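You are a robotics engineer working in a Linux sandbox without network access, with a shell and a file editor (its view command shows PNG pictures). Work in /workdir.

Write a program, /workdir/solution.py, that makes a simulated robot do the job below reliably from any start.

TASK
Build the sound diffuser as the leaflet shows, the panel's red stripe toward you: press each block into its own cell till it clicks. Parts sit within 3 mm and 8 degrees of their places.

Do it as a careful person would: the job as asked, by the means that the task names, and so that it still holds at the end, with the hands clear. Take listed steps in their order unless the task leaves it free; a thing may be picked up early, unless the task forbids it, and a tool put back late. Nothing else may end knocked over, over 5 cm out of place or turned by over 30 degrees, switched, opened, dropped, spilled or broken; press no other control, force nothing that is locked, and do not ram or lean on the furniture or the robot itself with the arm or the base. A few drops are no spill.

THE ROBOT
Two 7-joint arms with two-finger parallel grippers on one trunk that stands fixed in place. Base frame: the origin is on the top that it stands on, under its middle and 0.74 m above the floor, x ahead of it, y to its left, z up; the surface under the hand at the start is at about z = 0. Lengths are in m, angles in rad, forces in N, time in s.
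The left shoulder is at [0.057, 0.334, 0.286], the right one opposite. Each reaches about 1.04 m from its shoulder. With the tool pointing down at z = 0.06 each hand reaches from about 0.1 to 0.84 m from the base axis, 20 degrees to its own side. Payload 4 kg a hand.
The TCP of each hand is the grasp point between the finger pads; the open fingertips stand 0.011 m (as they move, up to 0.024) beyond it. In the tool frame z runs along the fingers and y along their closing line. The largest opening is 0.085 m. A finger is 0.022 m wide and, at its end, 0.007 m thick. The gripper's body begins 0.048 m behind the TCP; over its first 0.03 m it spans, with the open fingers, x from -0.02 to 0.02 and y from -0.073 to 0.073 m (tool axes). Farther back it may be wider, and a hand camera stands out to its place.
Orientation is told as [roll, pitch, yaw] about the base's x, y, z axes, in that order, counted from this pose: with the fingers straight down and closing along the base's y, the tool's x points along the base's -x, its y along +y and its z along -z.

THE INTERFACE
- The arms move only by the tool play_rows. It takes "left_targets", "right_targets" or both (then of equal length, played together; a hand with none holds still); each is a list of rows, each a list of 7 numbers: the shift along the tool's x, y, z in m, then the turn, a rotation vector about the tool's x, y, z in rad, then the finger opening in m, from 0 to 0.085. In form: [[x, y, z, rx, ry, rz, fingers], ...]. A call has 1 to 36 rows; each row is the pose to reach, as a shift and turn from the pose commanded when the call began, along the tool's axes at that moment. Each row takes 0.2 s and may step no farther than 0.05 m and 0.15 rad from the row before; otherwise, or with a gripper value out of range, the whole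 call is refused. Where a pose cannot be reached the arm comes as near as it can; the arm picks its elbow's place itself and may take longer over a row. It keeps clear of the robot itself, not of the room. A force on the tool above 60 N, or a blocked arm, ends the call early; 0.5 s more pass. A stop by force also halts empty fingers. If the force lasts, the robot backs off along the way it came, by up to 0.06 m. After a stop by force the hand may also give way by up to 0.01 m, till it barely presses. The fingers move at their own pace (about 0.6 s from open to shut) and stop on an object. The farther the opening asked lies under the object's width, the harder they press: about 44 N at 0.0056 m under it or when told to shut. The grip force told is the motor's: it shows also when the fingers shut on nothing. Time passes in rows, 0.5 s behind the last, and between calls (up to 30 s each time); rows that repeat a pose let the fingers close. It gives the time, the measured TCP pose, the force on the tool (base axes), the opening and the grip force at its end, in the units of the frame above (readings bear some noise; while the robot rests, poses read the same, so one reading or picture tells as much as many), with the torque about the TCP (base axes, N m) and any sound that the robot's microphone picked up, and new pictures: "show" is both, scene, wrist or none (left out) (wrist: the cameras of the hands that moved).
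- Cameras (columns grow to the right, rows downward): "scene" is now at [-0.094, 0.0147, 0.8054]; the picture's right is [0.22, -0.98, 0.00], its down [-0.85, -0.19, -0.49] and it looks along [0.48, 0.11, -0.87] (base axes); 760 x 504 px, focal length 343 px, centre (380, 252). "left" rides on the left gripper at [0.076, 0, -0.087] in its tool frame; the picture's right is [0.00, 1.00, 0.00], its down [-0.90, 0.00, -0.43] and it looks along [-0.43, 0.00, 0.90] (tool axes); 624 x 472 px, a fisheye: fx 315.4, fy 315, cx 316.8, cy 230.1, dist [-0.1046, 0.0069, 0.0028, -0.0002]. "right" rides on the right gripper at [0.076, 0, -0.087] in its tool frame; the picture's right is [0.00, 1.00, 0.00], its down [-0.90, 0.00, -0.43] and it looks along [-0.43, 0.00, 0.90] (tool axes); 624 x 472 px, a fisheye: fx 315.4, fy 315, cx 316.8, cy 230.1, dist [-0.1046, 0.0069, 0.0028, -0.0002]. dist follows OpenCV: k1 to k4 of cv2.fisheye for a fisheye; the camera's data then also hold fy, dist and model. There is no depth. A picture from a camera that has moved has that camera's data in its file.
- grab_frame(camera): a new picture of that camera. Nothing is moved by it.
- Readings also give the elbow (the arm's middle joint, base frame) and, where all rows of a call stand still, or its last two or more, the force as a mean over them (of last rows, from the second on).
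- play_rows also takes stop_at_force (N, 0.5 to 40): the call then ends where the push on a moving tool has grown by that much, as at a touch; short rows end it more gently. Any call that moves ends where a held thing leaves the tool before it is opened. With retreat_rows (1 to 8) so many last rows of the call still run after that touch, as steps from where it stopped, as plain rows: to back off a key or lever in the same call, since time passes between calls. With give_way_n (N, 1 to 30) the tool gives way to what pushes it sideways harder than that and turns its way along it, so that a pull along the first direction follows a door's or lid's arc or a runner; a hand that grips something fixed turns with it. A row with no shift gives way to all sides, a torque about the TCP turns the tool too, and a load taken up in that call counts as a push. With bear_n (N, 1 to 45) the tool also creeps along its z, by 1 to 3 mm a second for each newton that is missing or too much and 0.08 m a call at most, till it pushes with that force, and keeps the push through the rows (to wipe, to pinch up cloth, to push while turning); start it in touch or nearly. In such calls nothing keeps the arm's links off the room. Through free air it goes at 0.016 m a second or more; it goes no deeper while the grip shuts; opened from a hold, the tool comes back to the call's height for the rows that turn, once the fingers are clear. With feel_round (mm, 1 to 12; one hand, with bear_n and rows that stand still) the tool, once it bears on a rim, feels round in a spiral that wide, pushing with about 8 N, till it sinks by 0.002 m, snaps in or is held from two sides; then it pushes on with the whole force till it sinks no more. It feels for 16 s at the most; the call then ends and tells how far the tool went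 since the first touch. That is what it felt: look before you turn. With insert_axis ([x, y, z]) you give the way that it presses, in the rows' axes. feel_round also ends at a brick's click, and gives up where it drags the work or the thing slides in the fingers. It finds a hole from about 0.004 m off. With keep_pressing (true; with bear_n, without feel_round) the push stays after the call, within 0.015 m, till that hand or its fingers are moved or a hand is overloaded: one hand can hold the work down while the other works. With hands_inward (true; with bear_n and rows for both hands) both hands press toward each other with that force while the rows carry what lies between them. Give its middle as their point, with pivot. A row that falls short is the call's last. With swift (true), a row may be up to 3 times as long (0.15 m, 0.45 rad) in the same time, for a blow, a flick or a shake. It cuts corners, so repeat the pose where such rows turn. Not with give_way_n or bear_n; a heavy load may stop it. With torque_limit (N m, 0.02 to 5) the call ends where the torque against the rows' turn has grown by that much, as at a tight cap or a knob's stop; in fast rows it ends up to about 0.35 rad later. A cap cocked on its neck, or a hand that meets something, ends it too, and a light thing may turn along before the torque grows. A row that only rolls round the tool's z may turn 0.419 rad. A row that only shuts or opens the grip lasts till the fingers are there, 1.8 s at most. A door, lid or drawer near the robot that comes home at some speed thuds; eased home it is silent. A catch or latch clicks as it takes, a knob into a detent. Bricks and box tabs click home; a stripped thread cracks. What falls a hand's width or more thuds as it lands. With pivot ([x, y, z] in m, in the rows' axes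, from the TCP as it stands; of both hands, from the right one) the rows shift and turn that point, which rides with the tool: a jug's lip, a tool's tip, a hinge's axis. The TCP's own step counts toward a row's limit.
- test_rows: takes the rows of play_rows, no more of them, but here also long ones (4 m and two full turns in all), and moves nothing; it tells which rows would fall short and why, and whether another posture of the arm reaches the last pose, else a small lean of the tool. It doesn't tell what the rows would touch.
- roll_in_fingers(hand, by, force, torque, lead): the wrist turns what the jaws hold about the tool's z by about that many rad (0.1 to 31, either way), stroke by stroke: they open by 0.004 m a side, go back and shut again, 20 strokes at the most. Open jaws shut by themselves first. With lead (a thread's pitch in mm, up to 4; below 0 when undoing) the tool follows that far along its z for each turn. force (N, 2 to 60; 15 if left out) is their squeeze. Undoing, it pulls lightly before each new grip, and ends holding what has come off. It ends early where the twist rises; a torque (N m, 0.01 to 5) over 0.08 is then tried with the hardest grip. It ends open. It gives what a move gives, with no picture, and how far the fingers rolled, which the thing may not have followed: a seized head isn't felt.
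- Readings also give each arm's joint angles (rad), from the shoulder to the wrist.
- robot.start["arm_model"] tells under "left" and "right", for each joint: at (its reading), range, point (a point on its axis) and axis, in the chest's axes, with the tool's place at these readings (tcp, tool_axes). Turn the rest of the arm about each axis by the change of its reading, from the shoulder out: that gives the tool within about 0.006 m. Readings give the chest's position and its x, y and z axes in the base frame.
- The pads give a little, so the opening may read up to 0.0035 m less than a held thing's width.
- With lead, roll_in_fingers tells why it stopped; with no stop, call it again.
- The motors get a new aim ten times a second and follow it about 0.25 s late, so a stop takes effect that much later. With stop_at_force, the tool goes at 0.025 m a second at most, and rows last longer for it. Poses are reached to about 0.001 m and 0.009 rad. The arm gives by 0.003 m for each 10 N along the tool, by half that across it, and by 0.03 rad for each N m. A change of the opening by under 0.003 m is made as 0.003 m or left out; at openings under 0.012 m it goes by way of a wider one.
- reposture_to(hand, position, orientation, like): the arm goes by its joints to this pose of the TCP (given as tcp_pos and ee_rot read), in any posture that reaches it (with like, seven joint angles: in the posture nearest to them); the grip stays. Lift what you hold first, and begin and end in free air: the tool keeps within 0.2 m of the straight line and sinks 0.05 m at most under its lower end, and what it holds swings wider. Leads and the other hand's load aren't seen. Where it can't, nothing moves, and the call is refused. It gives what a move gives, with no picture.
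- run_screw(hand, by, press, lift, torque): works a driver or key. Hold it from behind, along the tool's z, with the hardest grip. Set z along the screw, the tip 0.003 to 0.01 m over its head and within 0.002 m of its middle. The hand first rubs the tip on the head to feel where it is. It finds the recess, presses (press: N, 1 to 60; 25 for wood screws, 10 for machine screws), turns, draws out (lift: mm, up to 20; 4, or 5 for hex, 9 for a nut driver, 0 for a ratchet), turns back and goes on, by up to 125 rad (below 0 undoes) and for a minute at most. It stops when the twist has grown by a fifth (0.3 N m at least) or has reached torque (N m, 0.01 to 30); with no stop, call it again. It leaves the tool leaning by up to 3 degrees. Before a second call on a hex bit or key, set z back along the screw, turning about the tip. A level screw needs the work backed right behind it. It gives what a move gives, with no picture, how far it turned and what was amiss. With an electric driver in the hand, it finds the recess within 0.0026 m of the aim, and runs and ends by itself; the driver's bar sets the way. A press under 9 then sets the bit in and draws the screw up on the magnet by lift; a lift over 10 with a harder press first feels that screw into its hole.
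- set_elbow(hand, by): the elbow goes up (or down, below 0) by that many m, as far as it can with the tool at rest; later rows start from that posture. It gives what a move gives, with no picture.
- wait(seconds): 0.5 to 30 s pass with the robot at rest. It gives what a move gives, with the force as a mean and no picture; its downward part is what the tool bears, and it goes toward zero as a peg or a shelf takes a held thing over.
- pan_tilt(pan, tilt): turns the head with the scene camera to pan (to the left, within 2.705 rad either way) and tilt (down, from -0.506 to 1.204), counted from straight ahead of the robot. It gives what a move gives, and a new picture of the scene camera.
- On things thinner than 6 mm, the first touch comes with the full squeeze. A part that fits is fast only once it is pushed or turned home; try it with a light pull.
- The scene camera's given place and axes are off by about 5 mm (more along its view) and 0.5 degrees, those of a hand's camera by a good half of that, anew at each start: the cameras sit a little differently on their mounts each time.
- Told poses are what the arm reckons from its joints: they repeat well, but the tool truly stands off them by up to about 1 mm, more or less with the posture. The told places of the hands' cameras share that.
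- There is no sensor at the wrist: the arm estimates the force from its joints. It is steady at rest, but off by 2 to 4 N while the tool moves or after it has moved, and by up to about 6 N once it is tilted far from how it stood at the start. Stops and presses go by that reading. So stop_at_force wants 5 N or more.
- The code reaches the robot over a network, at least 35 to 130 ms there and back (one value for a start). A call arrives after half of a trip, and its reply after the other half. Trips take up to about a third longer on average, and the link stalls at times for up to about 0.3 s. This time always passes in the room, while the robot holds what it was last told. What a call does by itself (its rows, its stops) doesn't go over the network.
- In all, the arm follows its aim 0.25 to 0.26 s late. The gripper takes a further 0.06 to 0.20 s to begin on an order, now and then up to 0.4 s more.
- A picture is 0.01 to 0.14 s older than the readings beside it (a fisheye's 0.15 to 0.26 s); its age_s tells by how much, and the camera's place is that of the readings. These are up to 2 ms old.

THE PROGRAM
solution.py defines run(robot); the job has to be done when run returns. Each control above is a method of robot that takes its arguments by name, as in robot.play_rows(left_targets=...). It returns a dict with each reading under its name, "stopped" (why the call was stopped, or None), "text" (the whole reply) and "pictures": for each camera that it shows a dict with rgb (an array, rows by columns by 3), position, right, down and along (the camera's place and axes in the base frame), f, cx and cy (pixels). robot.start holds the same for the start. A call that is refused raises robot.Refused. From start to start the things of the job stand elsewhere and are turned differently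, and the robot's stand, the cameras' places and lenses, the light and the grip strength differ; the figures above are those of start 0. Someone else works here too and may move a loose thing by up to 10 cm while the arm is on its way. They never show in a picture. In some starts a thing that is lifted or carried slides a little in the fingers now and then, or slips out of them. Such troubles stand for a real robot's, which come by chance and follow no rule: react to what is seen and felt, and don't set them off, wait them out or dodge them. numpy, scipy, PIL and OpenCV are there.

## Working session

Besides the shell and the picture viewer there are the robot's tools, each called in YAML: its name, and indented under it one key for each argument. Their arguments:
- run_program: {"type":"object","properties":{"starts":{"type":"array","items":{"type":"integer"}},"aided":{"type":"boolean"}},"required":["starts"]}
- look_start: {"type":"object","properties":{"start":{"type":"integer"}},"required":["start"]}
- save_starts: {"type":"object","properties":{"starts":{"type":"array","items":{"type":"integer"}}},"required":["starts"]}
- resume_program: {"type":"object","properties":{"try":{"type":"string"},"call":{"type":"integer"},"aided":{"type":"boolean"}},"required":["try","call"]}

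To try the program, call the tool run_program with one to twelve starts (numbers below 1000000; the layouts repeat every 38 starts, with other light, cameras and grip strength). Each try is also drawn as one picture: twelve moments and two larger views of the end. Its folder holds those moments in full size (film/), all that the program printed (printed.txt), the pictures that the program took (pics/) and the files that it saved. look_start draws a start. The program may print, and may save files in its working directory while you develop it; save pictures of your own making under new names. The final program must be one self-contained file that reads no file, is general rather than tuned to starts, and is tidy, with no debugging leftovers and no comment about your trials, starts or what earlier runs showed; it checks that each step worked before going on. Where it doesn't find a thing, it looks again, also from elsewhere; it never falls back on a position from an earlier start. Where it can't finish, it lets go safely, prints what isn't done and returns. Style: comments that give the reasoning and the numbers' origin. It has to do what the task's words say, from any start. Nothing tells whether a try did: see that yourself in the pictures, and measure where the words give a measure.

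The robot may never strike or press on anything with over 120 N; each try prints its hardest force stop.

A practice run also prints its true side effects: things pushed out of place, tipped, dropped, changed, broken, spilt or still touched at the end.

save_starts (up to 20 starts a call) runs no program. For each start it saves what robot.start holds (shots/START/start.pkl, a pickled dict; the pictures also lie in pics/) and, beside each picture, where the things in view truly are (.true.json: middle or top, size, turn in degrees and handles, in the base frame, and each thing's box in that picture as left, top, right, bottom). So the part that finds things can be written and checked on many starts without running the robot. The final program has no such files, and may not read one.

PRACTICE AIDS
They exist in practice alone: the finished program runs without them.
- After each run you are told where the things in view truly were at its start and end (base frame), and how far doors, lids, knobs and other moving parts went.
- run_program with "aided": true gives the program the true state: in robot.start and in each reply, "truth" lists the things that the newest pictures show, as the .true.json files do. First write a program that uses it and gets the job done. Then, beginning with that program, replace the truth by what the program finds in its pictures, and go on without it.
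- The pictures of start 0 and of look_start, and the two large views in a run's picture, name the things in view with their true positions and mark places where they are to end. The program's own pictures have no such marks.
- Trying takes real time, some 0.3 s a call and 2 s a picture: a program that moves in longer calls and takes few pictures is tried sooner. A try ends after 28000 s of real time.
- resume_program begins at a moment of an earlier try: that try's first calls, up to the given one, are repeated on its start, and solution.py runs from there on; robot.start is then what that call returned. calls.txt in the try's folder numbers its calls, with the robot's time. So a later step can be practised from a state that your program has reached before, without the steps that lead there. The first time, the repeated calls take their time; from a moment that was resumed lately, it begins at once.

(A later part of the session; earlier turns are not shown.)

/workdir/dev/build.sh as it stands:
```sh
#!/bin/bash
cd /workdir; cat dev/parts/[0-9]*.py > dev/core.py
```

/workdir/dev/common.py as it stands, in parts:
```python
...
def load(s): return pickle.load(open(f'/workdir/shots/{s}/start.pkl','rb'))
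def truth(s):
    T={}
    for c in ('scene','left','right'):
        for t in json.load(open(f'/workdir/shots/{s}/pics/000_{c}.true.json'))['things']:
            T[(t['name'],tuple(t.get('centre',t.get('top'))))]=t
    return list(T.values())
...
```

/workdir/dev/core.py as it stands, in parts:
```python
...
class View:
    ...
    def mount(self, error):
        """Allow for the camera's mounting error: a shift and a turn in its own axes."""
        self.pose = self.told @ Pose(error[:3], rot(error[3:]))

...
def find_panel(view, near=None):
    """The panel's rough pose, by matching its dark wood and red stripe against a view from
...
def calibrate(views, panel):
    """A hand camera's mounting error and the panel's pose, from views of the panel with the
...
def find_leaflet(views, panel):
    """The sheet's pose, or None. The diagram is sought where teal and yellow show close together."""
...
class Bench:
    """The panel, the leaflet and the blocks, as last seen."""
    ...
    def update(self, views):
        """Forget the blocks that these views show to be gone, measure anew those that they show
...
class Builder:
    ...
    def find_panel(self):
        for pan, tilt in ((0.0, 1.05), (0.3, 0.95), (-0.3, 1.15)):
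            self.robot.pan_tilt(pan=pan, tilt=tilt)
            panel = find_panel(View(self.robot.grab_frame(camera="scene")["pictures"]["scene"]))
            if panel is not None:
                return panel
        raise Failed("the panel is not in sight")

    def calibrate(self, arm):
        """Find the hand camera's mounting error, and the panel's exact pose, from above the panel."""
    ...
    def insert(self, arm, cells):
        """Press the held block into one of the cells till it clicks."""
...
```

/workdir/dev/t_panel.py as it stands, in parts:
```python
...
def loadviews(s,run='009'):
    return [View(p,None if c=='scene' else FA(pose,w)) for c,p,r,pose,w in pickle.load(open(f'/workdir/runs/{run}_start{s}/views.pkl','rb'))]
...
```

```bash
cd /workdir; cat dev/parts/50_leaflet.py dev/parts/60_bench.py dev/parts/70_plan.py
```

```text
# ---------------------------------------------------------------- the leaflet
# The leaflet is an A3 sheet on a stand. Its own axes: origin in the middle of the "from above"
# diagram, x to the reader's right, y up the sheet. Measured on the rectified sheet:
SHEET = [-0.335, 0.085, -0.065, 0.232]
SHEET_LEAN, DIAGRAM_Z = 0.48, 0.060
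DIAGRAM_PITCH, DIAGRAM_HALF = 0.023, np.array([0.0635, 0.0525])
DIAGRAM_CELLS = grid((np.arange(COLS) - (COLS - 1) / 2) * DIAGRAM_PITCH,
                     ((ROWS - 1) / 2 - np.arange(ROWS)) * DIAGRAM_PITCH, 0.0)
# The printed colours: red and blue against green, and green against the paper, as logarithms.
INKS = {"white": (0.06, -0.11, -0.18), "yellow": (0.26, -0.81, -0.43), "teal": (-0.49, -0.04, -0.70),
        "brown": (0.30, -0.18, -1.15), None: (0.26, -0.42, -0.65)}


def sheet_axes(x):
    """The sheet's axes for rows of x, y, z, yaw, lean; at yaw 0 it faces +y."""
    return rot(UP * x[:, 3, None]) @ rot(np.eye(3)[0] * x[:, 4, None]) @ np.array([[-1.0, 0, 0], [0, 0, 1], [0, 1, 0]])


def diagram_score(view, x, reach):
    """How well the diagram shows at these poses, whatever its plan: a dark frame on pale paper,
    and cells that are plain inside and differ from their neighbours. Colours are compared at
    reach to either side of each border, so a long reach finds it from farther off."""
    R = sheet_axes(x)
    see = lambda points: view.at(x[:, None, :3] + points.reshape(-1, 3) @ R.transpose(0, 2, 1))
    differ = lambda a, b: np.minimum(np.linalg.norm(a[0] - b[0], axis=-1), 0.5) * (np.minimum(a[1], b[1]) > 0.9)
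    score, middles = 0.0, DIAGRAM_CELLS.reshape(-1, 3)
    for axis, cells in enumerate((DIAGRAM_CELLS[:, :-1], DIAGRAM_CELLS[1:])):
        way = np.eye(3)[axis]
        before, after = (see(cells + way * (DIAGRAM_PITCH / 2 + s * reach)) for s in (-1, 1))
        low, high = (see(middles + way * s * (DIAGRAM_PITCH / 2 - reach)) for s in (-1, 1))
        score = score + differ(before, after).mean(1) - differ(low, high).mean(1)
        for side in (-1, 1):
            edge = way * side * DIAGRAM_HALF[axis] + np.outer(np.linspace(-0.045, 0.045, 7), np.eye(3)[1 - axis])
            frame, paper = (see(edge + way * side * s * reach / 2) for s in (-1, 1))
            score = score + 0.25 * (np.clip(paper[0][..., 2] - frame[0][..., 2], -0.5, 1.2)
                                    * (np.minimum(paper[1], frame[1]) > 0.9)).mean(1)
    return score


def find_leaflet(views, panel):
    """The sheet's pose, or None. The diagram is sought where teal and yellow show close together."""
    facing, best = flat_numbers(panel)[2], (0.0, None)
    places = grid(np.arange(0.1, 1.0, 0.004), np.arange(-0.45, 0.45, 0.004), DIAGRAM_Z)
    for view in views:
        log, free = view.at(places)
        near = [cv2.dilate(np.uint8((view.looks(c, log) > 0) & (free > 0.9)), np.ones((15, 15))) > 0
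                for c in ("teal", "yellow")]
        spots = places[near[0] & near[1]][::2]
        x = np.array([[*spot, facing + yaw, SHEET_LEAN] for spot in spots for yaw in np.arange(-0.4, 0.41, 0.16)])
        if not len(x):
            continue
        rough = np.concatenate([diagram_score(view, part, 0.006) for part in np.array_split(x, len(x) // 2000 + 1)])
        for start in x[np.argsort(-rough)[:3]]:
            fine, score = search(lambda y: diagram_score(view, y, 0.003), start, [0.003, 0.003, 1e-4, 0.06, 0.01])
            if score > best[0]:
                best = (score, fine)
    return Pose(best[1][:3], sheet_axes(best[1][None])[0]) if best[0] > 1.0 else None


def read_plan(view, sheet):
    """The colour that belongs in each cell, or None unless this view shows every cell clearly
    and the colours add up to the parts list."""
    steps = np.linspace(-0.005, 0.005, 5)
    log, free = view.at(sheet.apply(DIAGRAM_CELLS.reshape(-1, 1, 3) + grid(steps, steps, 0.0).reshape(-1, 3)))
    margin = grid(np.array([-1, 1]) * (DIAGRAM_HALF[0] + 0.006), np.linspace(-0.05, 0.05, 11), 0.0)
    paper = view.at(sheet.apply(margin.reshape(-1, 3)))[0]
    red, green, blue = (np.median(log, 1) - np.median(paper[paper[:, 1] >= np.median(paper[:, 1])], 0)).T
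    seen = np.c_[red - green, blue - green, green]
    # Shade changes the brightness most, so that counts half.
    misses = np.linalg.norm((seen[:, None] - np.array(list(INKS.values()))) * [1, 1, 0.5], axis=2)
    colours = [list(INKS)[i] for i in misses.argmin(1)]
    if free.min() < 0.9 or any(colours.count(c) != n for c, n in COUNT.items()):
        return None
    return {divmod(i, COLS): colour for i, colour in enumerate(colours) if colour}


# ---------------------------------------------------------------- what is on the bench
# The robot's own stand, and the bench's back board, as the hand cameras show them.
STAND = Boxes.spans([[-0.055, 0.055, -0.055, 0.055, 0.0, 0.045],    # the mast's foot
                     [-0.075, 0.080, -0.032, 0.032, 0.045, 0.115],  # its plate
                     [-0.075, 0.020, -0.028, 0.028, 0.115, 0.400],  # its pole, which leans back
                     [-0.130, -0.015, -0.040, 0.040, 0.400, 0.850],
                     [0.005, 0.110, 0.282, 0.386, 0.0, 0.250],      # the arms' feet
                     [0.005, 0.110, -0.386, -0.282, 0.0, 0.250],
                     [-0.400, 1.100, -0.460, -0.385, 0.0, 0.140]])
# Till they have been seen, the hand keeps out of wherever the blocks and the leaflet may be.
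UNSEEN = Boxes.spans([[-1.0, 1.5, -1.0, 1.0, -0.1, 0.12]])
UNSEEN_LEAFLET = Boxes.spans([[0.42, 1.1, -0.45, -0.22, 0.0, 0.275], [0.42, 1.1, -0.22, -0.15, 0.0, 0.12]])
# Survey views of the left and the right hand: x, y, z, yaw, pitch. They overlap, and the last
# ones face the leaflet's side of the bench.
SURVEY = ([(0.74, 0.09, 0.23, 3.14, 0.40), (0.48, 0.16, 0.26, 3.14, 0.30), (0.30, 0.15, 0.26, 3.14, 0.0),
           (0.14, 0.10, 0.26, 0.0, 0.25)],
          [(0.14, -0.10, 0.26, 0.0, 0.25), (0.40, -0.08, 0.26, 0.0, 0.1), (0.62, -0.04, 0.26, 0.0, 0.0)])
BENCH_X, BENCH_Y = (-0.08, 0.98), (-0.37, 0.41)  # where a block can be


class Bench:
    """The panel, the leaflet and the blocks, as last seen."""

    def __init__(self, panel):
        self.panel, self.sheet = panel, None
        self.loose, self.seated = [], {}  # Blocks; the colour in each finished cell

    def ground(self, panel_top=PANEL_TOP):
        """The board and the panel on it."""
        (bx, by), (px, py) = BOARD_HALF, PANEL_HALF
        return Boxes.spans([[-bx, bx, -by, by, 0, BOARD_TOP], [-px, px, -py, py, 0, panel_top]]).at(self.panel)

    def fixtures(self):
        """The robot's stand, and the leaflet with the stand behind it."""
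        return Boxes.join([STAND] + [Boxes.spans([SHEET + [-0.06, 0.002]]).at(s) for s in [self.sheet] if s])

    def blocks(self):
        return self.loose + [Block(colour, self.panel @ cell_pose(cell, colour)) for cell, colour in self.seated.items()]

    def block_boxes(self, without=None):
        return Boxes.join(b.box() for b in self.blocks() if b is not without)

    def obstacles(self, without=None):
        """All that the hand has to keep off: also the bench's top and the cleats round the panel."""
        px, py = PANEL_HALF + 0.014
        low = Boxes.spans([[-1, 1, -1, 1, -0.1, 0], [-px, px, -0.065, 0.065, 0, 0.02], [-0.065, 0.065, -py, py, 0, 0.02]])
        return Boxes.join([low.at(self.panel), self.ground(), self.fixtures(), self.block_boxes(without)])

    def over_panel(self, point, margin=0.0):
        return bool((np.abs(self.panel.inv().apply(point)[:2]) < PANEL_HALF + margin).all())

    def patch(self, view, block):
        """The block's surroundings, without other blocks that are nearer or of its colour."""
        far = lambda b: np.linalg.norm(b.pose.p - view.pose.p)
        others = [b.box(0.001) for b in self.blocks()
                  if b is not block and (b.colour == block.colour or far(b) < far(block))]
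        return Patch(view, block.colour, block.pose.p, Boxes.join([self.fixtures(), view.arms] + others))

    def measure(self, views, block, reach):
        """Fit the block's pose in the two nearest views that show it. Tells whether it is there."""
        views = [v for v in views if v.shows(block.box()) > 0.6]
        views = sorted(views, key=lambda v: np.linalg.norm(block.pose.p - v.pose.p))[:2]
        if not views:
            return False
        patches = [self.patch(view, block) for view in views]
        others = [b.box(-0.003) for b in self.blocks() if b is not block]
        # On the panel a block may rest on the walls or stand in a cell.
        tops = [PANEL_TOP, CELL_FLOOR + 0.001] if self.over_panel(block.pose.p) else [PANEL_TOP]
        fits = [fit_resting(patches, Boxes.join([self.ground(top)] + others), block.pose, reach) for top in tops]
        scores = [np.mean([patch.score(pose.p[None], pose.R[None]) for patch in patches]) for pose in fits]
        block.pose = fits[int(np.argmax(scores))]
        seen, sure = max(patch.support(block) for patch in patches)
        block.seen_from = np.linalg.norm(block.pose.p - views[0].pose.p) / max(seen, 0.1)
        on_bench = BENCH_X[0] < block.pose.p[0] < BENCH_X[1] and BENCH_Y[0] < block.pose.p[1] < BENCH_Y[1]
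        return on_bench and seen > 0.4 and sure > 1 and max(scores) > 0.5 * seen

    def update(self, views):
        """Forget the blocks that these views show to be gone, measure anew those that they show
        well, and add those that are new."""
        for block in list(self.loose):
            view = min(views, key=lambda v: np.linalg.norm(block.pose.p - v.pose.p) / (v.shows(block.box()) + 0.01))
            distance = np.linalg.norm(block.pose.p - view.pose.p)
            if distance > 0.42 or view.shows(block.box()) < 0.7:
                continue
            seen, sure = self.patch(view, block).support(block)
            if seen > 0.7 and (sure < 1 or distance / seen < max(0.26, block.seen_from)):
                if not self.measure(views, block, 0.004):
                    self.loose.remove(block)
        found = [block for view in views for block in self.discover(view, views)]
        for block in found:  # once more, now that its neighbours are known
            if not self.measure(views, block, 0.004):
                self.loose.remove(block)

    def discover(self, view, views):
        """Add the blocks that explain patches of colour not yet accounted for; gives the new ones."""
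        pixel, new = 0.002, []
        xs, ys = (np.arange(max(low, c - 0.36), min(high, c + 0.36), pixel)
                  for (low, high), c in zip((BENCH_X, BENCH_Y), view.pose.p))
        if not len(xs) or not len(ys):
            return new
        places = grid(xs, ys, 0.0)
        log, free = view.at(places)
        for colour in reversed(LENGTH):  # the tall ones hide the most, so they come first
            blob = (view.looks(colour, log, pixel, free) > 0.05) & (free > 0.9)
            blob = cv2.morphologyEx(np.uint8(blob), cv2.MORPH_CLOSE, np.ones((3, 3))) > 0
            known = Boxes.join([self.fixtures(), view.arms] + [b.box(0.004) for b in self.blocks()])
            blob[blob] = ~known.hide(view.pose.p, places[blob])
            for _ in range(8):
                depth = cv2.distanceTransform(np.pad(np.uint8(blob), 1), cv2.DIST_L2, 3)[1:-1, 1:-1]
                if depth.max() * pixel < 0.011:  # thinner than a block seen past another
                    break
                apart = np.linalg.norm(places - places[np.unravel_index(depth.argmax(), depth.shape)], axis=2)
                middle = places[(depth > depth.max() / 2) & (apart < LENGTH[colour] / 2)].mean(0)
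                height = 0.06 if self.over_panel(middle) else 0.03
                block = Block(colour, Pose(middle + (view.pose.p - middle) * height / view.pose.p[2], np.eye(3)))
                blob &= apart > 0.02
                if self.measure(views, block, 0.012):
                    blob[blob] = ~block.box(0.004).hide(view.pose.p, places[blob])
                    self.loose.append(block)
                    new.append(block)
        return new


# ---------------------------------------------------------------- planning
HOVER, LIFT = 0.10, 0.07     # the hand looks from so far back along its fingers, and lifts so far
REACH = (0.27, 0.715)        # from shoulder to wrist, with the elbow off both its ends
STEEPEST = np.radians(62)    # the most that the hand leans; flatter, its housing meets the bench
SQUEEZE = 0.008              # the opening asked lies so far under a block's width: the full grip

Grasp = namedtuple("Grasp", "cost block pose width opening")


def backed(pose, distance=HOVER):
    return pose.shifted(-pose.R[:, 2] * distance)


def hand_room(poses, opening, width, obstacles):
    """For each pose, the clearance that the hand has on its way in or out along its fingers, with
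    the fingers at that opening and at the block's width. Parts behind the fingers are told 5 mm
    less than they have, as they are placed less surely."""
    hand, back = hand_boxes(opening), UP * HOVER / 2
    parts = Boxes.join([Boxes(hand.c - back, hand.R, hand.h + back), hand_boxes(width).pick(PADS)])
    gaps = parts.at(*poses).gaps(obstacles, 0.02).reshape(len(poses), -1)
    gaps[:, [i for i in range(len(hand.c)) if i not in PADS]] -= 0.005
    return gaps.min(1)


def strain(arm, poses):
    """A cost for a wrist near the ends of its reach at any of the poses; infinite beyond them."""
    far = [np.linalg.norm(backed(pose, WRIST).p - arm.shoulder) for pose in poses]
    if min(far) < REACH[0] or max(far) > REACH[1]:
        return np.inf
    return 15 * (max(0, REACH[0] + 0.06 - min(far)) + max(0, max(far) - REACH[1] + 0.05))


def effort(arm, pose):
    """A cost for the way to the pose; it also keeps an arm to its own side."""
    return np.linalg.norm(pose.p - arm.pose.p) + 0.15 * angle(pose.R, arm.pose.R) + 3 * max(0, -arm.side * pose.p[1] - 0.08)


def grasps(block, obstacles, skews):
    """Ways to take the block, the best for each direction of the hand. A block that is held by its
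    end can go into its cell; one held aslant is first stood up; any other is first laid down in
    the open. Each such extra handling costs 3. skews: by how much the jaws may be rolled off
    the block's faces, for blocks at the edge of the reach."""
    found = []
    for axis in range(3):
        width, across = 2 * block.half[axis], block.pose.R[:, axis]
        if abs(across[2]) > 0.72 or width > 0.06:
            continue
        top, end = sorted((k for k in range(3) if k != axis), key=lambda k: -abs(block.pose.R[2, k]))
        up = block.pose.R[:, top] * np.sign(block.pose.R[2, top])
        along = np.cross(across, up)
        # The fingertips go 21 mm down its sides, which keeps them 4 mm over a seated block of
        # the next lower colour; on a white one 14 mm, which keeps them 4 mm over the panel.
        depth = min(0.021, 2 * block.half[top] - 0.016)
        span = min(block.half[end] - 0.014, 0.03)
        for skew in skews:
            poses, costs, ways = [], [], []
            for lean, flip in itertools.product(np.radians(np.arange(-60, 61, 15)), (1, -1)):
                z = -up * np.cos(lean) - along * np.sin(lean)
                R = np.stack([np.cross(flip * across, z), flip * across, z], 1)
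                R = rot(along * skew) @ R
                if R[2, 2] > -np.cos(STEEPEST):
                    continue
                for shift in np.linspace(-span, span, 3 + 2 * (span > 0.01)):
                    pads = block.pose.p + along * shift + up * (block.half[top] - depth + 0.011 * np.cos(lean))
                    pose = Pose(pads + R[:, 2] * (0.011 - tip_reach(width)), R)
                    length = block.pose.R[:, 2] * -np.sign(block.pose.R[:, 2] @ z)  # toward the hand
                    slant = np.arccos(min(1.0, -length @ z))
                    # Standing the block up must leave the hand above the block's foot.
                    over = ((hand_boxes(width).at(pose).corners() - block.pose.p) @ length).min() + block.half[2]
                    if slant < 0.01 and abs(shift) < 1e-6 and not skew:
                        cost = 0.0
                    elif slant < STEEPEST and over > 0.009 and (top == 2 or not skew):
                        cost = 3 + max(slant, abs(lean)) + 30 * max(0, 0.025 - over)
                    else:
                        cost = 6 + abs(lean)
                    poses.append(pose), ways.append((lean, flip))
                    costs.append(cost + 15 * abs(shift) + 5 * abs(skew))
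            best = {}
            for slack in (0.022, 0.012):
                opening = min(OPEN, width * np.cos(skew) + 2 * block.half[top] * abs(np.sin(skew)) + slack)
                room = np.minimum(hand_room(poses, opening, width, obstacles), 0.012)
                own = hand_boxes(opening).at(*poses).gaps(block.box()).reshape(len(poses), -1).min(1)
                for pose, cost, way, room, own in zip(poses, costs, ways, room, own):
                    cost += 250 * (0.012 - room) + 80 * (0.022 - slack)
                    if room > 0.002 and own > 0.003 and cost < best.get(way, [np.inf])[0]:
                        best[way] = Grasp(cost, block, pose, width, opening)
            found += best.values()
    return found


def load_boxes(arm):
    """The hand and what it holds, in the tool's axes."""
    return Boxes.join([hand_boxes(arm.width), arm.held.box()] if arm.held else [hand_boxes(OPEN), hand_boxes(arm.width)])


def arm_follows(arm, q, poses, obstacles):
    """The joint angles after the path, or None if the arm cannot follow it with its links clear."""
    result = arm.follow(q, poses)
    if result is None:
        return None
    shoulder, elbow, wrist = np.moveaxis(result[1], 1, 0)
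    links = Boxes.bars(np.vstack([(shoulder + elbow) / 2, elbow]), np.vstack([elbow, wrist]), LINK_RADIUS)
    return result[0] if links.gaps(obstacles).min() > 0.01 else None


def route(arm, goal, then, obstacles):
    """A clear path to the goal from which the arm can go on through the poses in then, or None.
    The lowest is taken, so that a block that slips has not far to fall."""
    start, parts = arm.pose, load_boxes(arm)
    needed = min(0.02, parts.at(start, goal).gaps(obstacles).min() - 0.002)
    middle = np.array([0.38, 0.15 * arm.side, 0.28])  # the arm is at ease there at any yaw
    then = [pose for a, b in zip([goal] + then, then) for pose in line(a, b)]
    for by_middle, turns in itertools.product((False, True), (0, 1)):
        plain = line(start, goal, turns=turns)
        if by_middle:
            via = Pose(middle, plain[len(plain) // 2].R)
            plain = line(start, via) + line(via, goal)
        misses = 0
        for height, slope in [(0, 0)] + list(itertools.product((0.17, 0.21, 0.26, 0.32), (1.0, 1e6))):
            path = [start]
            for pose in [start] + plain + [goal]:
                top = min(height, *(end.p[2] + slope * (np.linalg.norm(pose.p[:2] - end.p[:2]) + 1e-5) for end in (start, goal)))
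                path += line(path[-1], pose.shifted(UP * max(0, top - pose.p[2])))
            path = path[2:] + line(path[-1], goal)
            if parts.at(*path).gaps(obstacles).min() < needed:
                continue
            if arm_follows(arm, arm.q, path + then, obstacles) is not None:
                return path
            misses += 1
            if misses == 2:
                break
    return None


def open_spots(bench, obstacles):
    """Level places on the bench or the board with their room: the distance to the nearest thing."""
    spots = grid(np.arange(0.12, 0.72, 0.02), np.arange(-0.32, 0.35, 0.02), 0.0).reshape(-1, 3)
    off_board = (np.abs(bench.panel.inv().apply(spots)[:, :2]) - BOARD_HALF).max(1)
    spots[:, 2] = np.where(off_board < 0, BOARD_TOP, 0.0)
    tall = obstacles.pick(obstacles.corners()[..., 2].max(1) > BOARD_TOP + 0.005)
    posts = Boxes.bars(spots, spots + UP * 0.15, 0.0)
    return spots, posts.gaps(tall, 0.12), np.abs(off_board)


def set_down_poses(arm, bench, obstacles):
    """Tool poses for setting the held block down in the open, the best first: standing if the
    hand's lean allows it, else the same way up as it was taken."""
    block, (spots, room, off_edge) = arm.held, open_spots(bench, obstacles)
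    foot = block.pose.R[:, 2] * np.sign(block.pose.R[2, 2])
    found = []
    for extra, down in ((0, foot), (5, arm.held_down)):
        extents = np.abs(down @ block.pose.R)
        level = rot(swing(arm.pose.R @ down, -UP)) @ arm.pose.R
        if level[2, 2] > -np.cos(STEEPEST + 0.1):
            continue
        radius = np.linalg.norm(block.half * (extents < 0.7))
        # It has to be taken again from above, which this arm does best 0.35 to 0.6 m from its shoulder.
        far = np.linalg.norm((spots - arm.shoulder)[:, :2], axis=1)
        costs = (np.linalg.norm(spots - arm.pose.p, axis=1) + np.linalg.norm(spots - bench.panel.p, axis=1)
                 + 20 * np.maximum(0, np.abs(far - 0.47) - 0.12) + 15 * np.maximum(0, radius + 0.06 - room))
        costs[(room < radius + 0.025) | (off_edge < radius + 0.015)] = np.inf
        chosen = []
        for i in np.argsort(costs)[:np.isfinite(costs).sum()]:
            if len(chosen) < 14 and all(np.linalg.norm(spots[i] - spots[j]) > 0.05 for j in chosen):
                chosen.append(i)
        options = [(costs[i], Pose(spots[i] + UP * (extents @ block.half) - R @ block.pose.p, R))
                   for i in chosen for R in rot(np.outer(np.arange(12) * np.pi / 6, UP)) @ level]
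        if options:
            clear = hand_room([pose for _, pose in options], OPEN, arm.width, obstacles)
            found += [(extra + cost + 60 * (0.015 - gap) + 0.3 * angle(pose.R, arm.pose.R)
                       + strain(arm, [pose, backed(pose), pose.shifted(UP * LIFT)]), pose)
                      for (cost, pose), gap in zip(options, clear) if gap > 0.002]
    return [pose for cost, pose in sorted(found, key=lambda f: f[0]) if cost < np.inf]


def seat_pose(panel, cell, block, quarter):
    """The tool's pose with the held block seated in the cell, turned by so many quarter turns."""
    upright = Pose(block.pose.p, block.pose.R * ([1, 1, 1] if block.pose.R[2, 2] < 0 else [1, -1, -1]))
    return panel @ cell_pose(cell, block.colour) @ Pose(np.zeros(3), rot(UP * quarter * np.pi / 2)) @ upright.inv()


def held_by_end(block):
    """Whether the block stands along the fingers, well centred and deep enough to be pressed home."""
    axis = block.pose.R[:, 2] * np.sign(block.pose.R[2, 2])
    head = block.pose.p - axis * block.half[2]
    return axis[2] > np.cos(0.26) and abs(head[0]) < 0.009 and tip_reach(SIDE) - head[2] > 0.007
```

```bash
cd /workdir; cat dev/parts/80_job.py; cat dev/common.py dev/view.py dev/t_survey.py; sed -n 1,30p dev/t_panel.py
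```

```text
# ---------------------------------------------------------------- the job
GUARD = 9.0    # N; a touch. The force reading is off by up to 4 N while the arm moves.
PRESS = 24.0   # N; a block clicks home at about 16 N
RELEASE = 0.052  # the opening that lets go of a block among its neighbours


class Builder:
    def __init__(self, robot):
        self.robot, self.arms = robot, [Arm(robot, "left"), Arm(robot, "right")]
        self.bench, self.plan, self.parked = None, {}, set()
        self.surveys = 0

    # ------------------------------------------------------------ moving
    def obstacles(self, arm, without=None):
        other = next(a for a in self.arms if a is not arm)
        room = self.bench.obstacles(without) if self.bench else Boxes.join([STAND, UNSEEN])
        unread = [UNSEEN_LEAFLET] if not (self.bench and self.bench.sheet) else []
        return Boxes.join([room, *unread, *(other.boxes() if other in self.parked else [])])

    def travel(self, arm, poses, **options):
        """Play a path through free air; the block in the fingers has to stay there."""
        reply = arm.play(poses, **options)
        if arm.held and arm.width < arm.opening + SQUEEZE / 2:
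            arm.held = None
            raise Failed("the block slipped out of the fingers")
        if reply["stopped"] or not arm.arrived:
            raise Failed(f"the {arm.name} arm did not get there: {reply['stopped'] or 'out of reach'}")

    def go(self, arm, choices, without=None):
        """Go to the first goal that has a route; choices are (goal, poses to follow later, label).
        Gives that label."""
        for other in self.arms:
            if other is not arm:
                self.park(other)
        obstacles = self.obstacles(arm, without)
        for goal, then, label in itertools.islice(choices, 40):
            path = route(arm, goal, then, obstacles)
            if path:
                self.parked.discard(arm)
                self.travel(arm, path, opening=None if arm.held else OPEN, hold=1)
                return label
        raise Failed(f"no way for the {arm.name} arm")

    def park(self, arm):
        """Take the arm out to its own side, where it hides nothing and is not in the other's way."""
        if arm in self.parked:
            return
        other = next(a for a in self.arms if a is not arm)
        obstacles = Boxes.join([self.obstacles(arm), *other.boxes()])
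        for yaw in sorted((1.6, 2.4, 3.1, 4.0), key=lambda yaw: angle(tool(arm.side * yaw), arm.pose.R)):
            path = route(arm, Pose(np.array([0.29, 0.46 * arm.side, 0.33]), tool(arm.side * yaw)), [], obstacles)
            if path:
                self.travel(arm, path, opening=OPEN)
                self.parked.add(arm)
                return
        raise Failed(f"no way to park the {arm.name} arm")

    # ------------------------------------------------------------ looking
    def picture(self, arm):
        other = next(a for a in self.arms if a is not arm)
        held = [arm.held.box(0.006).at(arm.pose)] if arm.held else []
        view = View(self.robot.grab_frame(camera=arm.name)["pictures"][arm.name], arm,
                    Boxes.join([*other.boxes(), arm.boxes()[0].pick([0])] + held))
        if arm.camera_error is not None:
            view.mount(arm.camera_error)
        return view

    def pictures(self, arm, poses):
        """A view from each of the poses that the arm can get to."""
        views = []
        for pose in poses:
            try:
                self.go(arm, [(pose, [], None)])
                views.append(self.picture(arm))
            except Failed as error:
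                print("View left out:", error)
        return views

    def find_panel(self):
        for pan, tilt in ((0.0, 1.05), (0.3, 0.95), (-0.3, 1.15)):
            self.robot.pan_tilt(pan=pan, tilt=tilt)
            panel = find_panel(View(self.robot.grab_frame(camera="scene")["pictures"]["scene"]))
            if panel is not None:
                return panel
        raise Failed("the panel is not in sight")

    def calibrate(self, arm):
        """Find the hand camera's mounting error, and the panel's exact pose, from above the panel."""
        for height in (0.17, 0.20, 0.16):
            poses = [Pose(self.bench.panel.p + rot(UP * yaw) @ [ahead, 0, height], tool(yaw, 0.1))
                     for yaw, ahead in ((1.57 * arm.side, 0.03), (3.0 * arm.side, 0.07), (4.6 * arm.side, 0.03))]
            views = self.pictures(arm, sorted(poses, key=lambda pose: angle(pose.R, arm.pose.R)))
            if len(views) > 1:
                error, panel, miss = calibrate(views, self.bench.panel)
                if miss < 0.6:
                    arm.camera_error, self.bench.panel = error, panel
                    return
        raise Failed("the panel's cells could not be measured")

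    def survey(self):
        """Look over the whole bench; each further survey looks from other places, and closer."""
        shift = np.array([[0, 0, 0], [0.05, 0.06, -0.04], [-0.03, -0.07, -0.04]])[self.surveys % 3]
        self.surveys += 1
        views = []
        for arm, places in zip(self.arms, SURVEY):
            if arm.camera_error is None:
                self.calibrate(arm)
            views += self.pictures(arm, [Pose(np.array(p) + shift, tool(yaw, pitch)) for *p, yaw, pitch in places])
        self.read_leaflet(views)
        self.bench.update(views)

    def read_leaflet(self, views):
        sheet = find_leaflet(views, self.bench.panel)
        if sheet is not None:
            self.bench.sheet = sheet
            self.plan = self.plan or next(filter(None, (read_plan(view, sheet) for view in views)), {})

    # ------------------------------------------------------------ handling
    def choose_grasp(self, blocks, arms):
        """The best grasp that an arm can get to, as (arm, grasp), or None."""
        for skews in ((0.0,), (0.22, -0.22, 0.44, -0.44)):
            options = []
            for block in blocks:
                for grasp in grasps(block, self.bench.obstacles(block), skews):
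                    pose = grasp.pose
                    tried = sum(np.linalg.norm(pose.p - p) < 0.02 and angle(pose.R, R) < 0.2 for p, R in block.bad_grasps)
                    for arm in arms:
                        cost = (grasp.cost + strain(arm, [pose, backed(pose), pose.shifted(UP * LIFT)])
                                + effort(arm, backed(pose)) + 0.8 * (arm in self.parked)
                                + 4 * tried + len(block.bad_grasps))
                        if cost < np.inf:
                            options.append((cost, arm, grasp))
            for _, arm, grasp in sorted(options, key=lambda option: option[0])[:40]:
                if route(arm, backed(grasp.pose), [grasp.pose, grasp.pose.shifted(UP * LIFT)], self.obstacles(arm)):
                    return arm, grasp
        return None

    def fetch(self, colour):
        """Pick up a block of that colour or, if all are hemmed in, a neighbour. Gives the arm."""
        wanted = [b for b in self.bench.loose if b.colour == colour]
        if not wanted:
            self.survey()
            raise Failed(f"no {colour} block was in sight")
        near = [b for b in self.bench.loose
                if b not in wanted and min(np.linalg.norm(b.pose.p - w.pose.p) for w in wanted) < 0.13]
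        choice = self.choose_grasp(wanted, self.arms) or self.choose_grasp(near, self.arms)
        if choice is None:
            self.survey()
            raise Failed(f"no {colour} block can be reached")
        # Look from just above it, since it may have been moved, and choose again.
        for _ in range(3):
            arm, grasp = choice
            block, hover = grasp.block, backed(grasp.pose)
            block.bad_grasps.append(grasp.pose)
            self.go(arm, [(hover, [grasp.pose, grasp.pose.shifted(UP * LIFT)], None)])
            block.bad_grasps.pop()
            self.bench.update([self.picture(arm)])
            if block not in self.bench.loose:
                raise Failed(f"the {block.colour} block is no longer there")
            choice = self.choose_grasp([block], [arm])
            if choice is None:
                block.bad_grasps.append(grasp.pose)
                break
            hover = backed(choice[1].pose)
            if np.linalg.norm(hover.p - arm.pose.p) < 0.04 and angle(hover.R, arm.pose.R) < 0.45:
                self.take(arm, choice[1])
                return arm
        raise Failed(f"no good grasp on the {block.colour} block")

    def take(self, arm, grasp):
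        block, hover = grasp.block, backed(grasp.pose)
        block.bad_grasps.append(grasp.pose)
        self.travel(arm, line(arm.pose, hover), opening=grasp.opening)
        self.travel(arm, line(arm.pose, grasp.pose, 0.02), stop_at_force=GUARD)
        hand = arm.pose
        arm.play([], opening=grasp.width - SQUEEZE, hold=2)
        if arm.width < grasp.width - SQUEEZE / 2:
            raise Failed(f"the fingers shut beside the {block.colour} block")
        self.bench.loose.remove(block)
        pose = hand.inv() @ block.pose
        if arm.width < grasp.width + 0.003:
            # The pads have centred the block and turned it square to them.
            face = pose.R[:, np.abs(pose.R[1]).argmax()]
            pose = Pose(pose.p * [1, 0, 1], rot(swing(face * np.sign(face[1]), np.eye(3)[1])) @ pose.R)
        lowest = np.abs(block.pose.R[2]).argmax()
        arm.held, arm.held_down = Block(block.colour, pose), -pose.R[:, lowest] * np.sign(block.pose.R[2, lowest])
        self.travel(arm, line(arm.pose, arm.pose.shifted(UP * LIFT), 0.02))

    def check_load(self, arm):
        """Look at how the block sits in the fingers, since it may have slid. Gives the view."""
        view = self.picture(arm)
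        pose = fit_held(view, arm.pose, arm.held) if arm.width < 2 * arm.held.half[np.abs(arm.held.pose.R[1]).argmax()] + 0.003 else None
        if pose is not None:
            arm.held_down = pose.R @ arm.held.pose.R.T @ arm.held_down
            arm.held.pose = pose
        return view

    def let_go(self, arm, opening, away):
        arm.held = None
        arm.play([], opening=opening, hold=2)
        self.travel(arm, line(arm.pose, arm.pose.shifted(away), 0.025))

    def set_down(self, arm):
        """Set the held block down in the open."""
        for _ in range(3):
            poses = set_down_poses(arm, self.bench, self.obstacles(arm))
            pose = self.go(arm, ((p.shifted(UP * LIFT), [p, backed(p)], p) for p in poses))
            target = pose @ arm.held.pose
            self.bench.update([self.check_load(arm)])
            pose = target @ arm.held.pose.inv()
            obstacles = self.obstacles(arm)
            if (hand_room([pose], OPEN, arm.width, obstacles)[0] > 0
                    and arm.held.box(0.01).at(pose).gaps(self.bench.block_boxes())[0] > 0):
                break
        self.travel(arm, line(arm.pose, pose.shifted(UP * 0.015), 0.025))
        arm.play(line(arm.pose, pose.shifted(-UP * 0.003), 0.006), stop_at_force=6.0)
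        self.bench.loose.append(Block(arm.held.colour, target))
        self.let_go(arm, OPEN, -arm.pose.R[:, 2] * HOVER)

    def insert(self, arm, cells):
        """Press the held block into one of the cells till it clicks."""
        block, bench = arm.held, self.bench
        # The block's foot passes 15 mm over the tallest seated block.
        rise = UP * (max([PANEL_TOP - CELL_FLOOR] + [LENGTH[c] for c in bench.seated.values()]) + 0.015)
        ways = list(itertools.product(cells, range(4)))
        poses = [seat_pose(bench.panel, cell, block, quarter) for cell, quarter in ways]
        room = hand_room(poses, RELEASE, SIDE, self.obstacles(arm))
        order = sorted((i for i in range(len(ways)) if room[i] > 0), key=lambda i: effort(arm, poses[i]))
        cell, quarter = self.go(arm, ((poses[i].shifted(rise), [poses[i]], ways[i]) for i in order))
        # Block and panel are measured in the same picture, so the camera's errors largely cancel.
        view = self.check_load(arm)
        bench.update([view])
        panel = fit_panel(view, bench.panel, Boxes.join([view.arms, bench.block_boxes()]))
        seat = seat_pose(panel, cell, block, quarter)
        if not held_by_end(block) or hand_room([seat], RELEASE, SIDE, self.obstacles(arm))[0] < 0:
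            raise Failed("the block has slid in the fingers")
        self.travel(arm, line(arm.pose, seat.shifted(rise)), hold=1)
        above = lambda: arm.pose.p[2] - seat.p[2]
        reply = arm.play(line(arm.pose, seat.shifted(-UP * 0.004), 0.02), stop_at_force=GUARD)
        if above() > PANEL_TOP - CELL_FLOOR + 0.008:
            raise Failed("the block touched something above its cell")
        if above() < 0.006:
            reply = arm.play(line(arm.pose, arm.pose.shifted(-UP * 0.02), 0.002), stop_at_force=PRESS)
        if "heard" not in reply:
            reply = arm.play([], hold=5, bear_n=PRESS, feel_round=4, insert_axis=(-UP @ arm.pose.R).tolist())
        if "heard" not in reply:
            raise Failed("the block did not click")
        bench.seated[cell] = block.colour
        self.let_go(arm, RELEASE, rise + UP * 0.01)

    def recover(self):
        """After a step that failed: draw back, set down what is held and look again."""
        for arm in self.arms:
            if arm in self.parked:
                continue
            if arm.held:
                arm.play(line(arm.pose, arm.pose.shifted(UP * max(0.0, 0.22 - arm.pose.p[2])), 0.02))
                self.set_down(arm)
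            elif arm.pose.p[2] < 0.2:
                arm.play([], opening=min(OPEN, arm.width + 0.025), hold=2)
                arm.play(line(arm.pose, backed(arm.pose, 0.08), 0.02))
            self.bench.update([self.picture(arm)])

    def build(self):
        for arm in self.arms[::-1]:
            self.park(arm)
        self.bench = Bench(self.find_panel())
        while not self.plan and self.surveys < 3:
            self.survey()
        if not self.plan:
            raise Failed("the leaflet could not be read")
        for colour in LENGTH:  # the leaflet's order of steps
            for _ in range(8 * COUNT[colour]):
                cells = [cell for cell, c in self.plan.items() if c == colour and cell not in self.bench.seated]
                if not cells:
                    break
                try:
                    arm = self.fetch(colour)
                    if arm.held.colour == colour and held_by_end(arm.held):
                        self.insert(arm, cells)
                    else:
                        self.set_down(arm)
                except Failed as error:
                    print("Trying again:", error)
                    self.recover()


def run(robot):
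    builder = Builder(robot)
    try:
        builder.build()
    except Failed as error:
        print("Stopped:", error)
    for arm in builder.arms:
        builder.park(arm)
import pickle, json, numpy as np, cv2
def load(s): return pickle.load(open(f'/workdir/shots/{s}/start.pkl','rb'))
def truth(s):
    T={}
    for c in ('scene','left','right'):
        for t in json.load(open(f'/workdir/shots/{s}/pics/000_{c}.true.json'))['things']:
            T[(t['name'],tuple(t.get('centre',t.get('top'))))]=t
    return list(T.values())
def project(p,X):
    X=np.asarray(X,float); d=X-np.asarray(p['position'])
    x=d@np.asarray(p['right']);y=d@np.asarray(p['down']);z=d@np.asarray(p['along'])
    if p.get('model')=='fisheye':
        r=np.hypot(x,y)+1e-12; th=np.arctan2(r,z); k=p['dist']; t2=th*th
        td=th*(1+t2*(k[0]+t2*(k[1]+t2*(k[2]+t2*k[3]))))
        return np.stack([p['cx']+p['f']*td*x/r,p['cy']+p['fy']*td*y/r],-1)
    return np.stack([p['cx']+p['f']*x/z,p['cy']+p['f']*y/z],-1)
def ortho(p,x0,x1,y0,y1,z,res):
    xs=np.arange(x1,x0,-res);ys=np.arange(y1,y0,-res)
    G=np.stack(list(np.meshgrid(xs,ys,indexing='ij'))+[np.full((len(xs),len(ys)),z)],-1)
    uv=project(p,G).astype(np.float32)
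    return cv2.remap(p['rgb'],uv[...,0],uv[...,1],cv2.INTER_CUBIC)
import sys,pickle,glob,cv2,numpy as np
d=sys.argv[1]; idx=[int(i) for i in sys.argv[2].split(',')]; sc=float(sys.argv[3]) if len(sys.argv)>3 else 1
F=sorted(glob.glob(d+'/pics/*.png'))
ims=[cv2.resize(cv2.imread(F[i]),(int(624*sc),int(472*sc)),interpolation=cv2.INTER_CUBIC) for i in idx]
for im,i in zip(ims,idx): cv2.putText(im,F[i].split('/')[-1],(5,20),0,0.6,(0,255,255),2)
n=int(sys.argv[4]) if len(sys.argv)>4 else 2
while len(ims)%n: ims.append(np.zeros_like(ims[0]))
cv2.imwrite('/workdir/dev/v.jpg',np.vstack([np.hstack(ims[i:i+n]) for i in range(0,len(ims),n)]),[1,92])
from t_panel import *
import sys
np.set_printoptions(precision=1,suppress=True,linewidth=150)
def draw(view,blocks,k=1):
    im=np.clip(np.exp(view.log)-4,0,255).astype(np.uint8)[...,::-1].copy(); im=cv2.resize(im,None,fx=k,fy=k,interpolation=cv2.INTER_CUBIC)
    for b in blocks:
        c=b.box().corners()[0]
        for e in EDGES:
            P=c[e[0]]+(c[e[1]]-c[e[0]])*np.linspace(0,1,5)[:,None]
            if ((P-view.pose.p)@view.pose.R[:,2]).min()<0.02: continue
            cv2.polylines(im,[np.round(((view.project(P)+.5)*k-.5)*16).astype(np.int32)],False,(255,0,255),1,cv2.LINE_AA,4)
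    return im
if __name__=='__main__':
  for s in map(int,sys.argv[1:]):
    V=loadviews(s); p=find_panel(V[0]); e,pn,miss=calibrate(V[5:8],p)
    for v in V[1:8]: v.mount(e)
    T=[t for t in pickle.load(open(f'/workdir/runs/009_start{s}/views.pkl','rb'))[0][2]['truth'] if 'block' in t['name']]
    B=Bench(pn); B.sheet=find_leaflet(V[1:5],pn); t0=time.time(); B.update(V[1:5]); print(s,len(B.loose),'%.1fs'%(time.time()-t0))
    errs=[]
    for b in B.loose:
        t=min([t for t in T if b.colour in t['name']],key=lambda t:np.linalg.norm(b.pose.p-t['centre'])); err=np.linalg.norm(b.pose.p-t['centre'])*1e3; errs.append(err)
        sup=max(B.patch(v,b).support(b) for v in V[1:5])
        if err>3 or b.colour=='white' or sup[1]<1.3: print('  ',b.colour,b.pose.p*1e3,'err %.1f'%err,'up' if abs(b.pose.R[2,2])>.7 else 'ly',t['tilt'],'%.2f %.2f'%sup)
    print('   median',np.median(errs),'missing',[(t['name'][:3],t['centre']) for t in T if min(np.linalg.norm(b.pose.p-t['centre']) for b in B.loose)>0.015])
from core import *
import pickle,time,common
class FA:
    def __init__(s,pose,w): s.pose=Pose(*pose); s.width=w
def loadviews(s,run='009'):
    return [View(p,None if c=='scene' else FA(pose,w)) for c,p,r,pose,w in pickle.load(open(f'/workdir/runs/{run}_start{s}/views.pkl','rb'))]
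if __name__=='__main__':
  np.set_printoptions(precision=2,suppress=True,linewidth=150)
  out=[]
  for s in range(38):
    v=View(common.load(s)['pictures']['scene']); p=find_panel(v); out.append(flat_numbers(p)*[1e3,1e3,57.3] if p else [0,0,999])
  out=np.array(out); print(out.min(0),out.max(0),np.round(out[:,2]))
  for s in (3,6,7,10,30,31):
    V=loadviews(s); t=time.time(); p=find_panel(V[0]); 
    e,pn,miss=calibrate(V[5:8],p)
    print(s,flat_numbers(p)*[1e3,1e3,57.3],flat_numbers(pn)*[1e3,1e3,57.3],e*1e3,'%.2f'%miss,'%.1fs'%(time.time()-t))
    for v in V[2:3]+V[5:8]:
        v.mount(e); q=fit_panel(v,pn); m=measure_marks(v,q); r=mark_errors(v.pose,q,m)
        print('    ',(flat_numbers(q)-flat_numbers(pn))*[1e3,1e3,57.3],len(r),np.percentile(abs(r),[50,90]))
```

```bash
cd /workdir/dev; cat > mklay.py <<'EOF'
from t_survey import *
L={}
for s in (3,6,7,10,30,31):
    V=loadviews(s); p=find_panel(V[0]); e,pn,miss=calibrate(V[5:8],p)
    for v in V[1:8]: v.mount(e)
    B=Bench(pn); B.sheet=find_leaflet(V[1:5],pn); B.update(V[1:5])
    L[s]=(tuple(pn),tuple(B.sheet) if B.sheet else None,[(b.colour,tuple(b.pose)) for b in B.loose if b.pose.p[0]>0])
    print(s,len(L[s][2]),B.sheet.p if B.sheet else None)
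pickle.dump(L,open('layouts.pkl','wb'))
EOF
./build.sh; python mklay.py; python - <<'EOF'
import sys; sys.path.insert(0,'/workdir/dev')
import common
s=common.load(3); print(s.keys())
print(common.truth(3)[:2])
EOF
cat /workdir/runs/007_start0/calls.txt | head -20
```

```text
3 17 [ 0.6 -0.2  0.1]
6 17 [ 0.6 -0.2  0.1]
7 17 [ 0.6 -0.2  0.1]
10 17 [ 0.5 -0.2  0.1]
30 17 [ 0.6 -0.2  0.1]
31 17 [ 0.5 -0.2  0.1]
dict_keys(['stopped', 'text', 't', 'left_tcp_pos', 'left_ee_rot', 'left_ft_force', 'left_wrist_torque', 'left_gripper_width', 'left_grip_force', 'left_joint angles', 'left_elbow', 'right_tcp_pos', 'right_ee_rot', 'right_ft_force', 'right_wrist_torque', 'right_gripper_width', 'right_grip_force', 'right_joint angles', 'right_elbow', 'chest position', 'chest axes', 'head pan, tilt', 'pictures', 'arm_model'])
[{'name': 'white diffuser block', 'centre': [0.155, 0.059, 0.024], 'size': [0.038, 0.038, 0.03], 'yaw': 93.0, 'tilt': 0, 'foot_top_z': [0.009, 0.039], 'box': [448, -41, 512, 10]}, {'name': 'white diffuser block', 'centre': [0.156, 0.005, 0.024], 'size': [0.038, 0.038, 0.03], 'yaw': -11.0, 'tilt': 0, 'foot_top_z': [0.009, 0.039], 'box': [414, -50, 479, -2]}]
1 4.3 s play_rows
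2 6.7 s play_rows
3 6.9 s grab_frame
4 9.1 s play_rows
5 9.2 s grab_frame
6 11.2 s play_rows
7 13.0 s play_rows
8 14.4 s play_rows
9 16.5 s play_rows
10 17.7 s play_rows
11 17.8 s grab_frame
12 20.9 s play_rows
13 21.0 s grab_frame
14 22.4 s play_rows
15 23.6 s play_rows
16 25.0 s play_rows
17 25.1 s grab_frame
18 26.5 s play_rows
19 27.5 s play_rows
20 28.5 s play_rows
```

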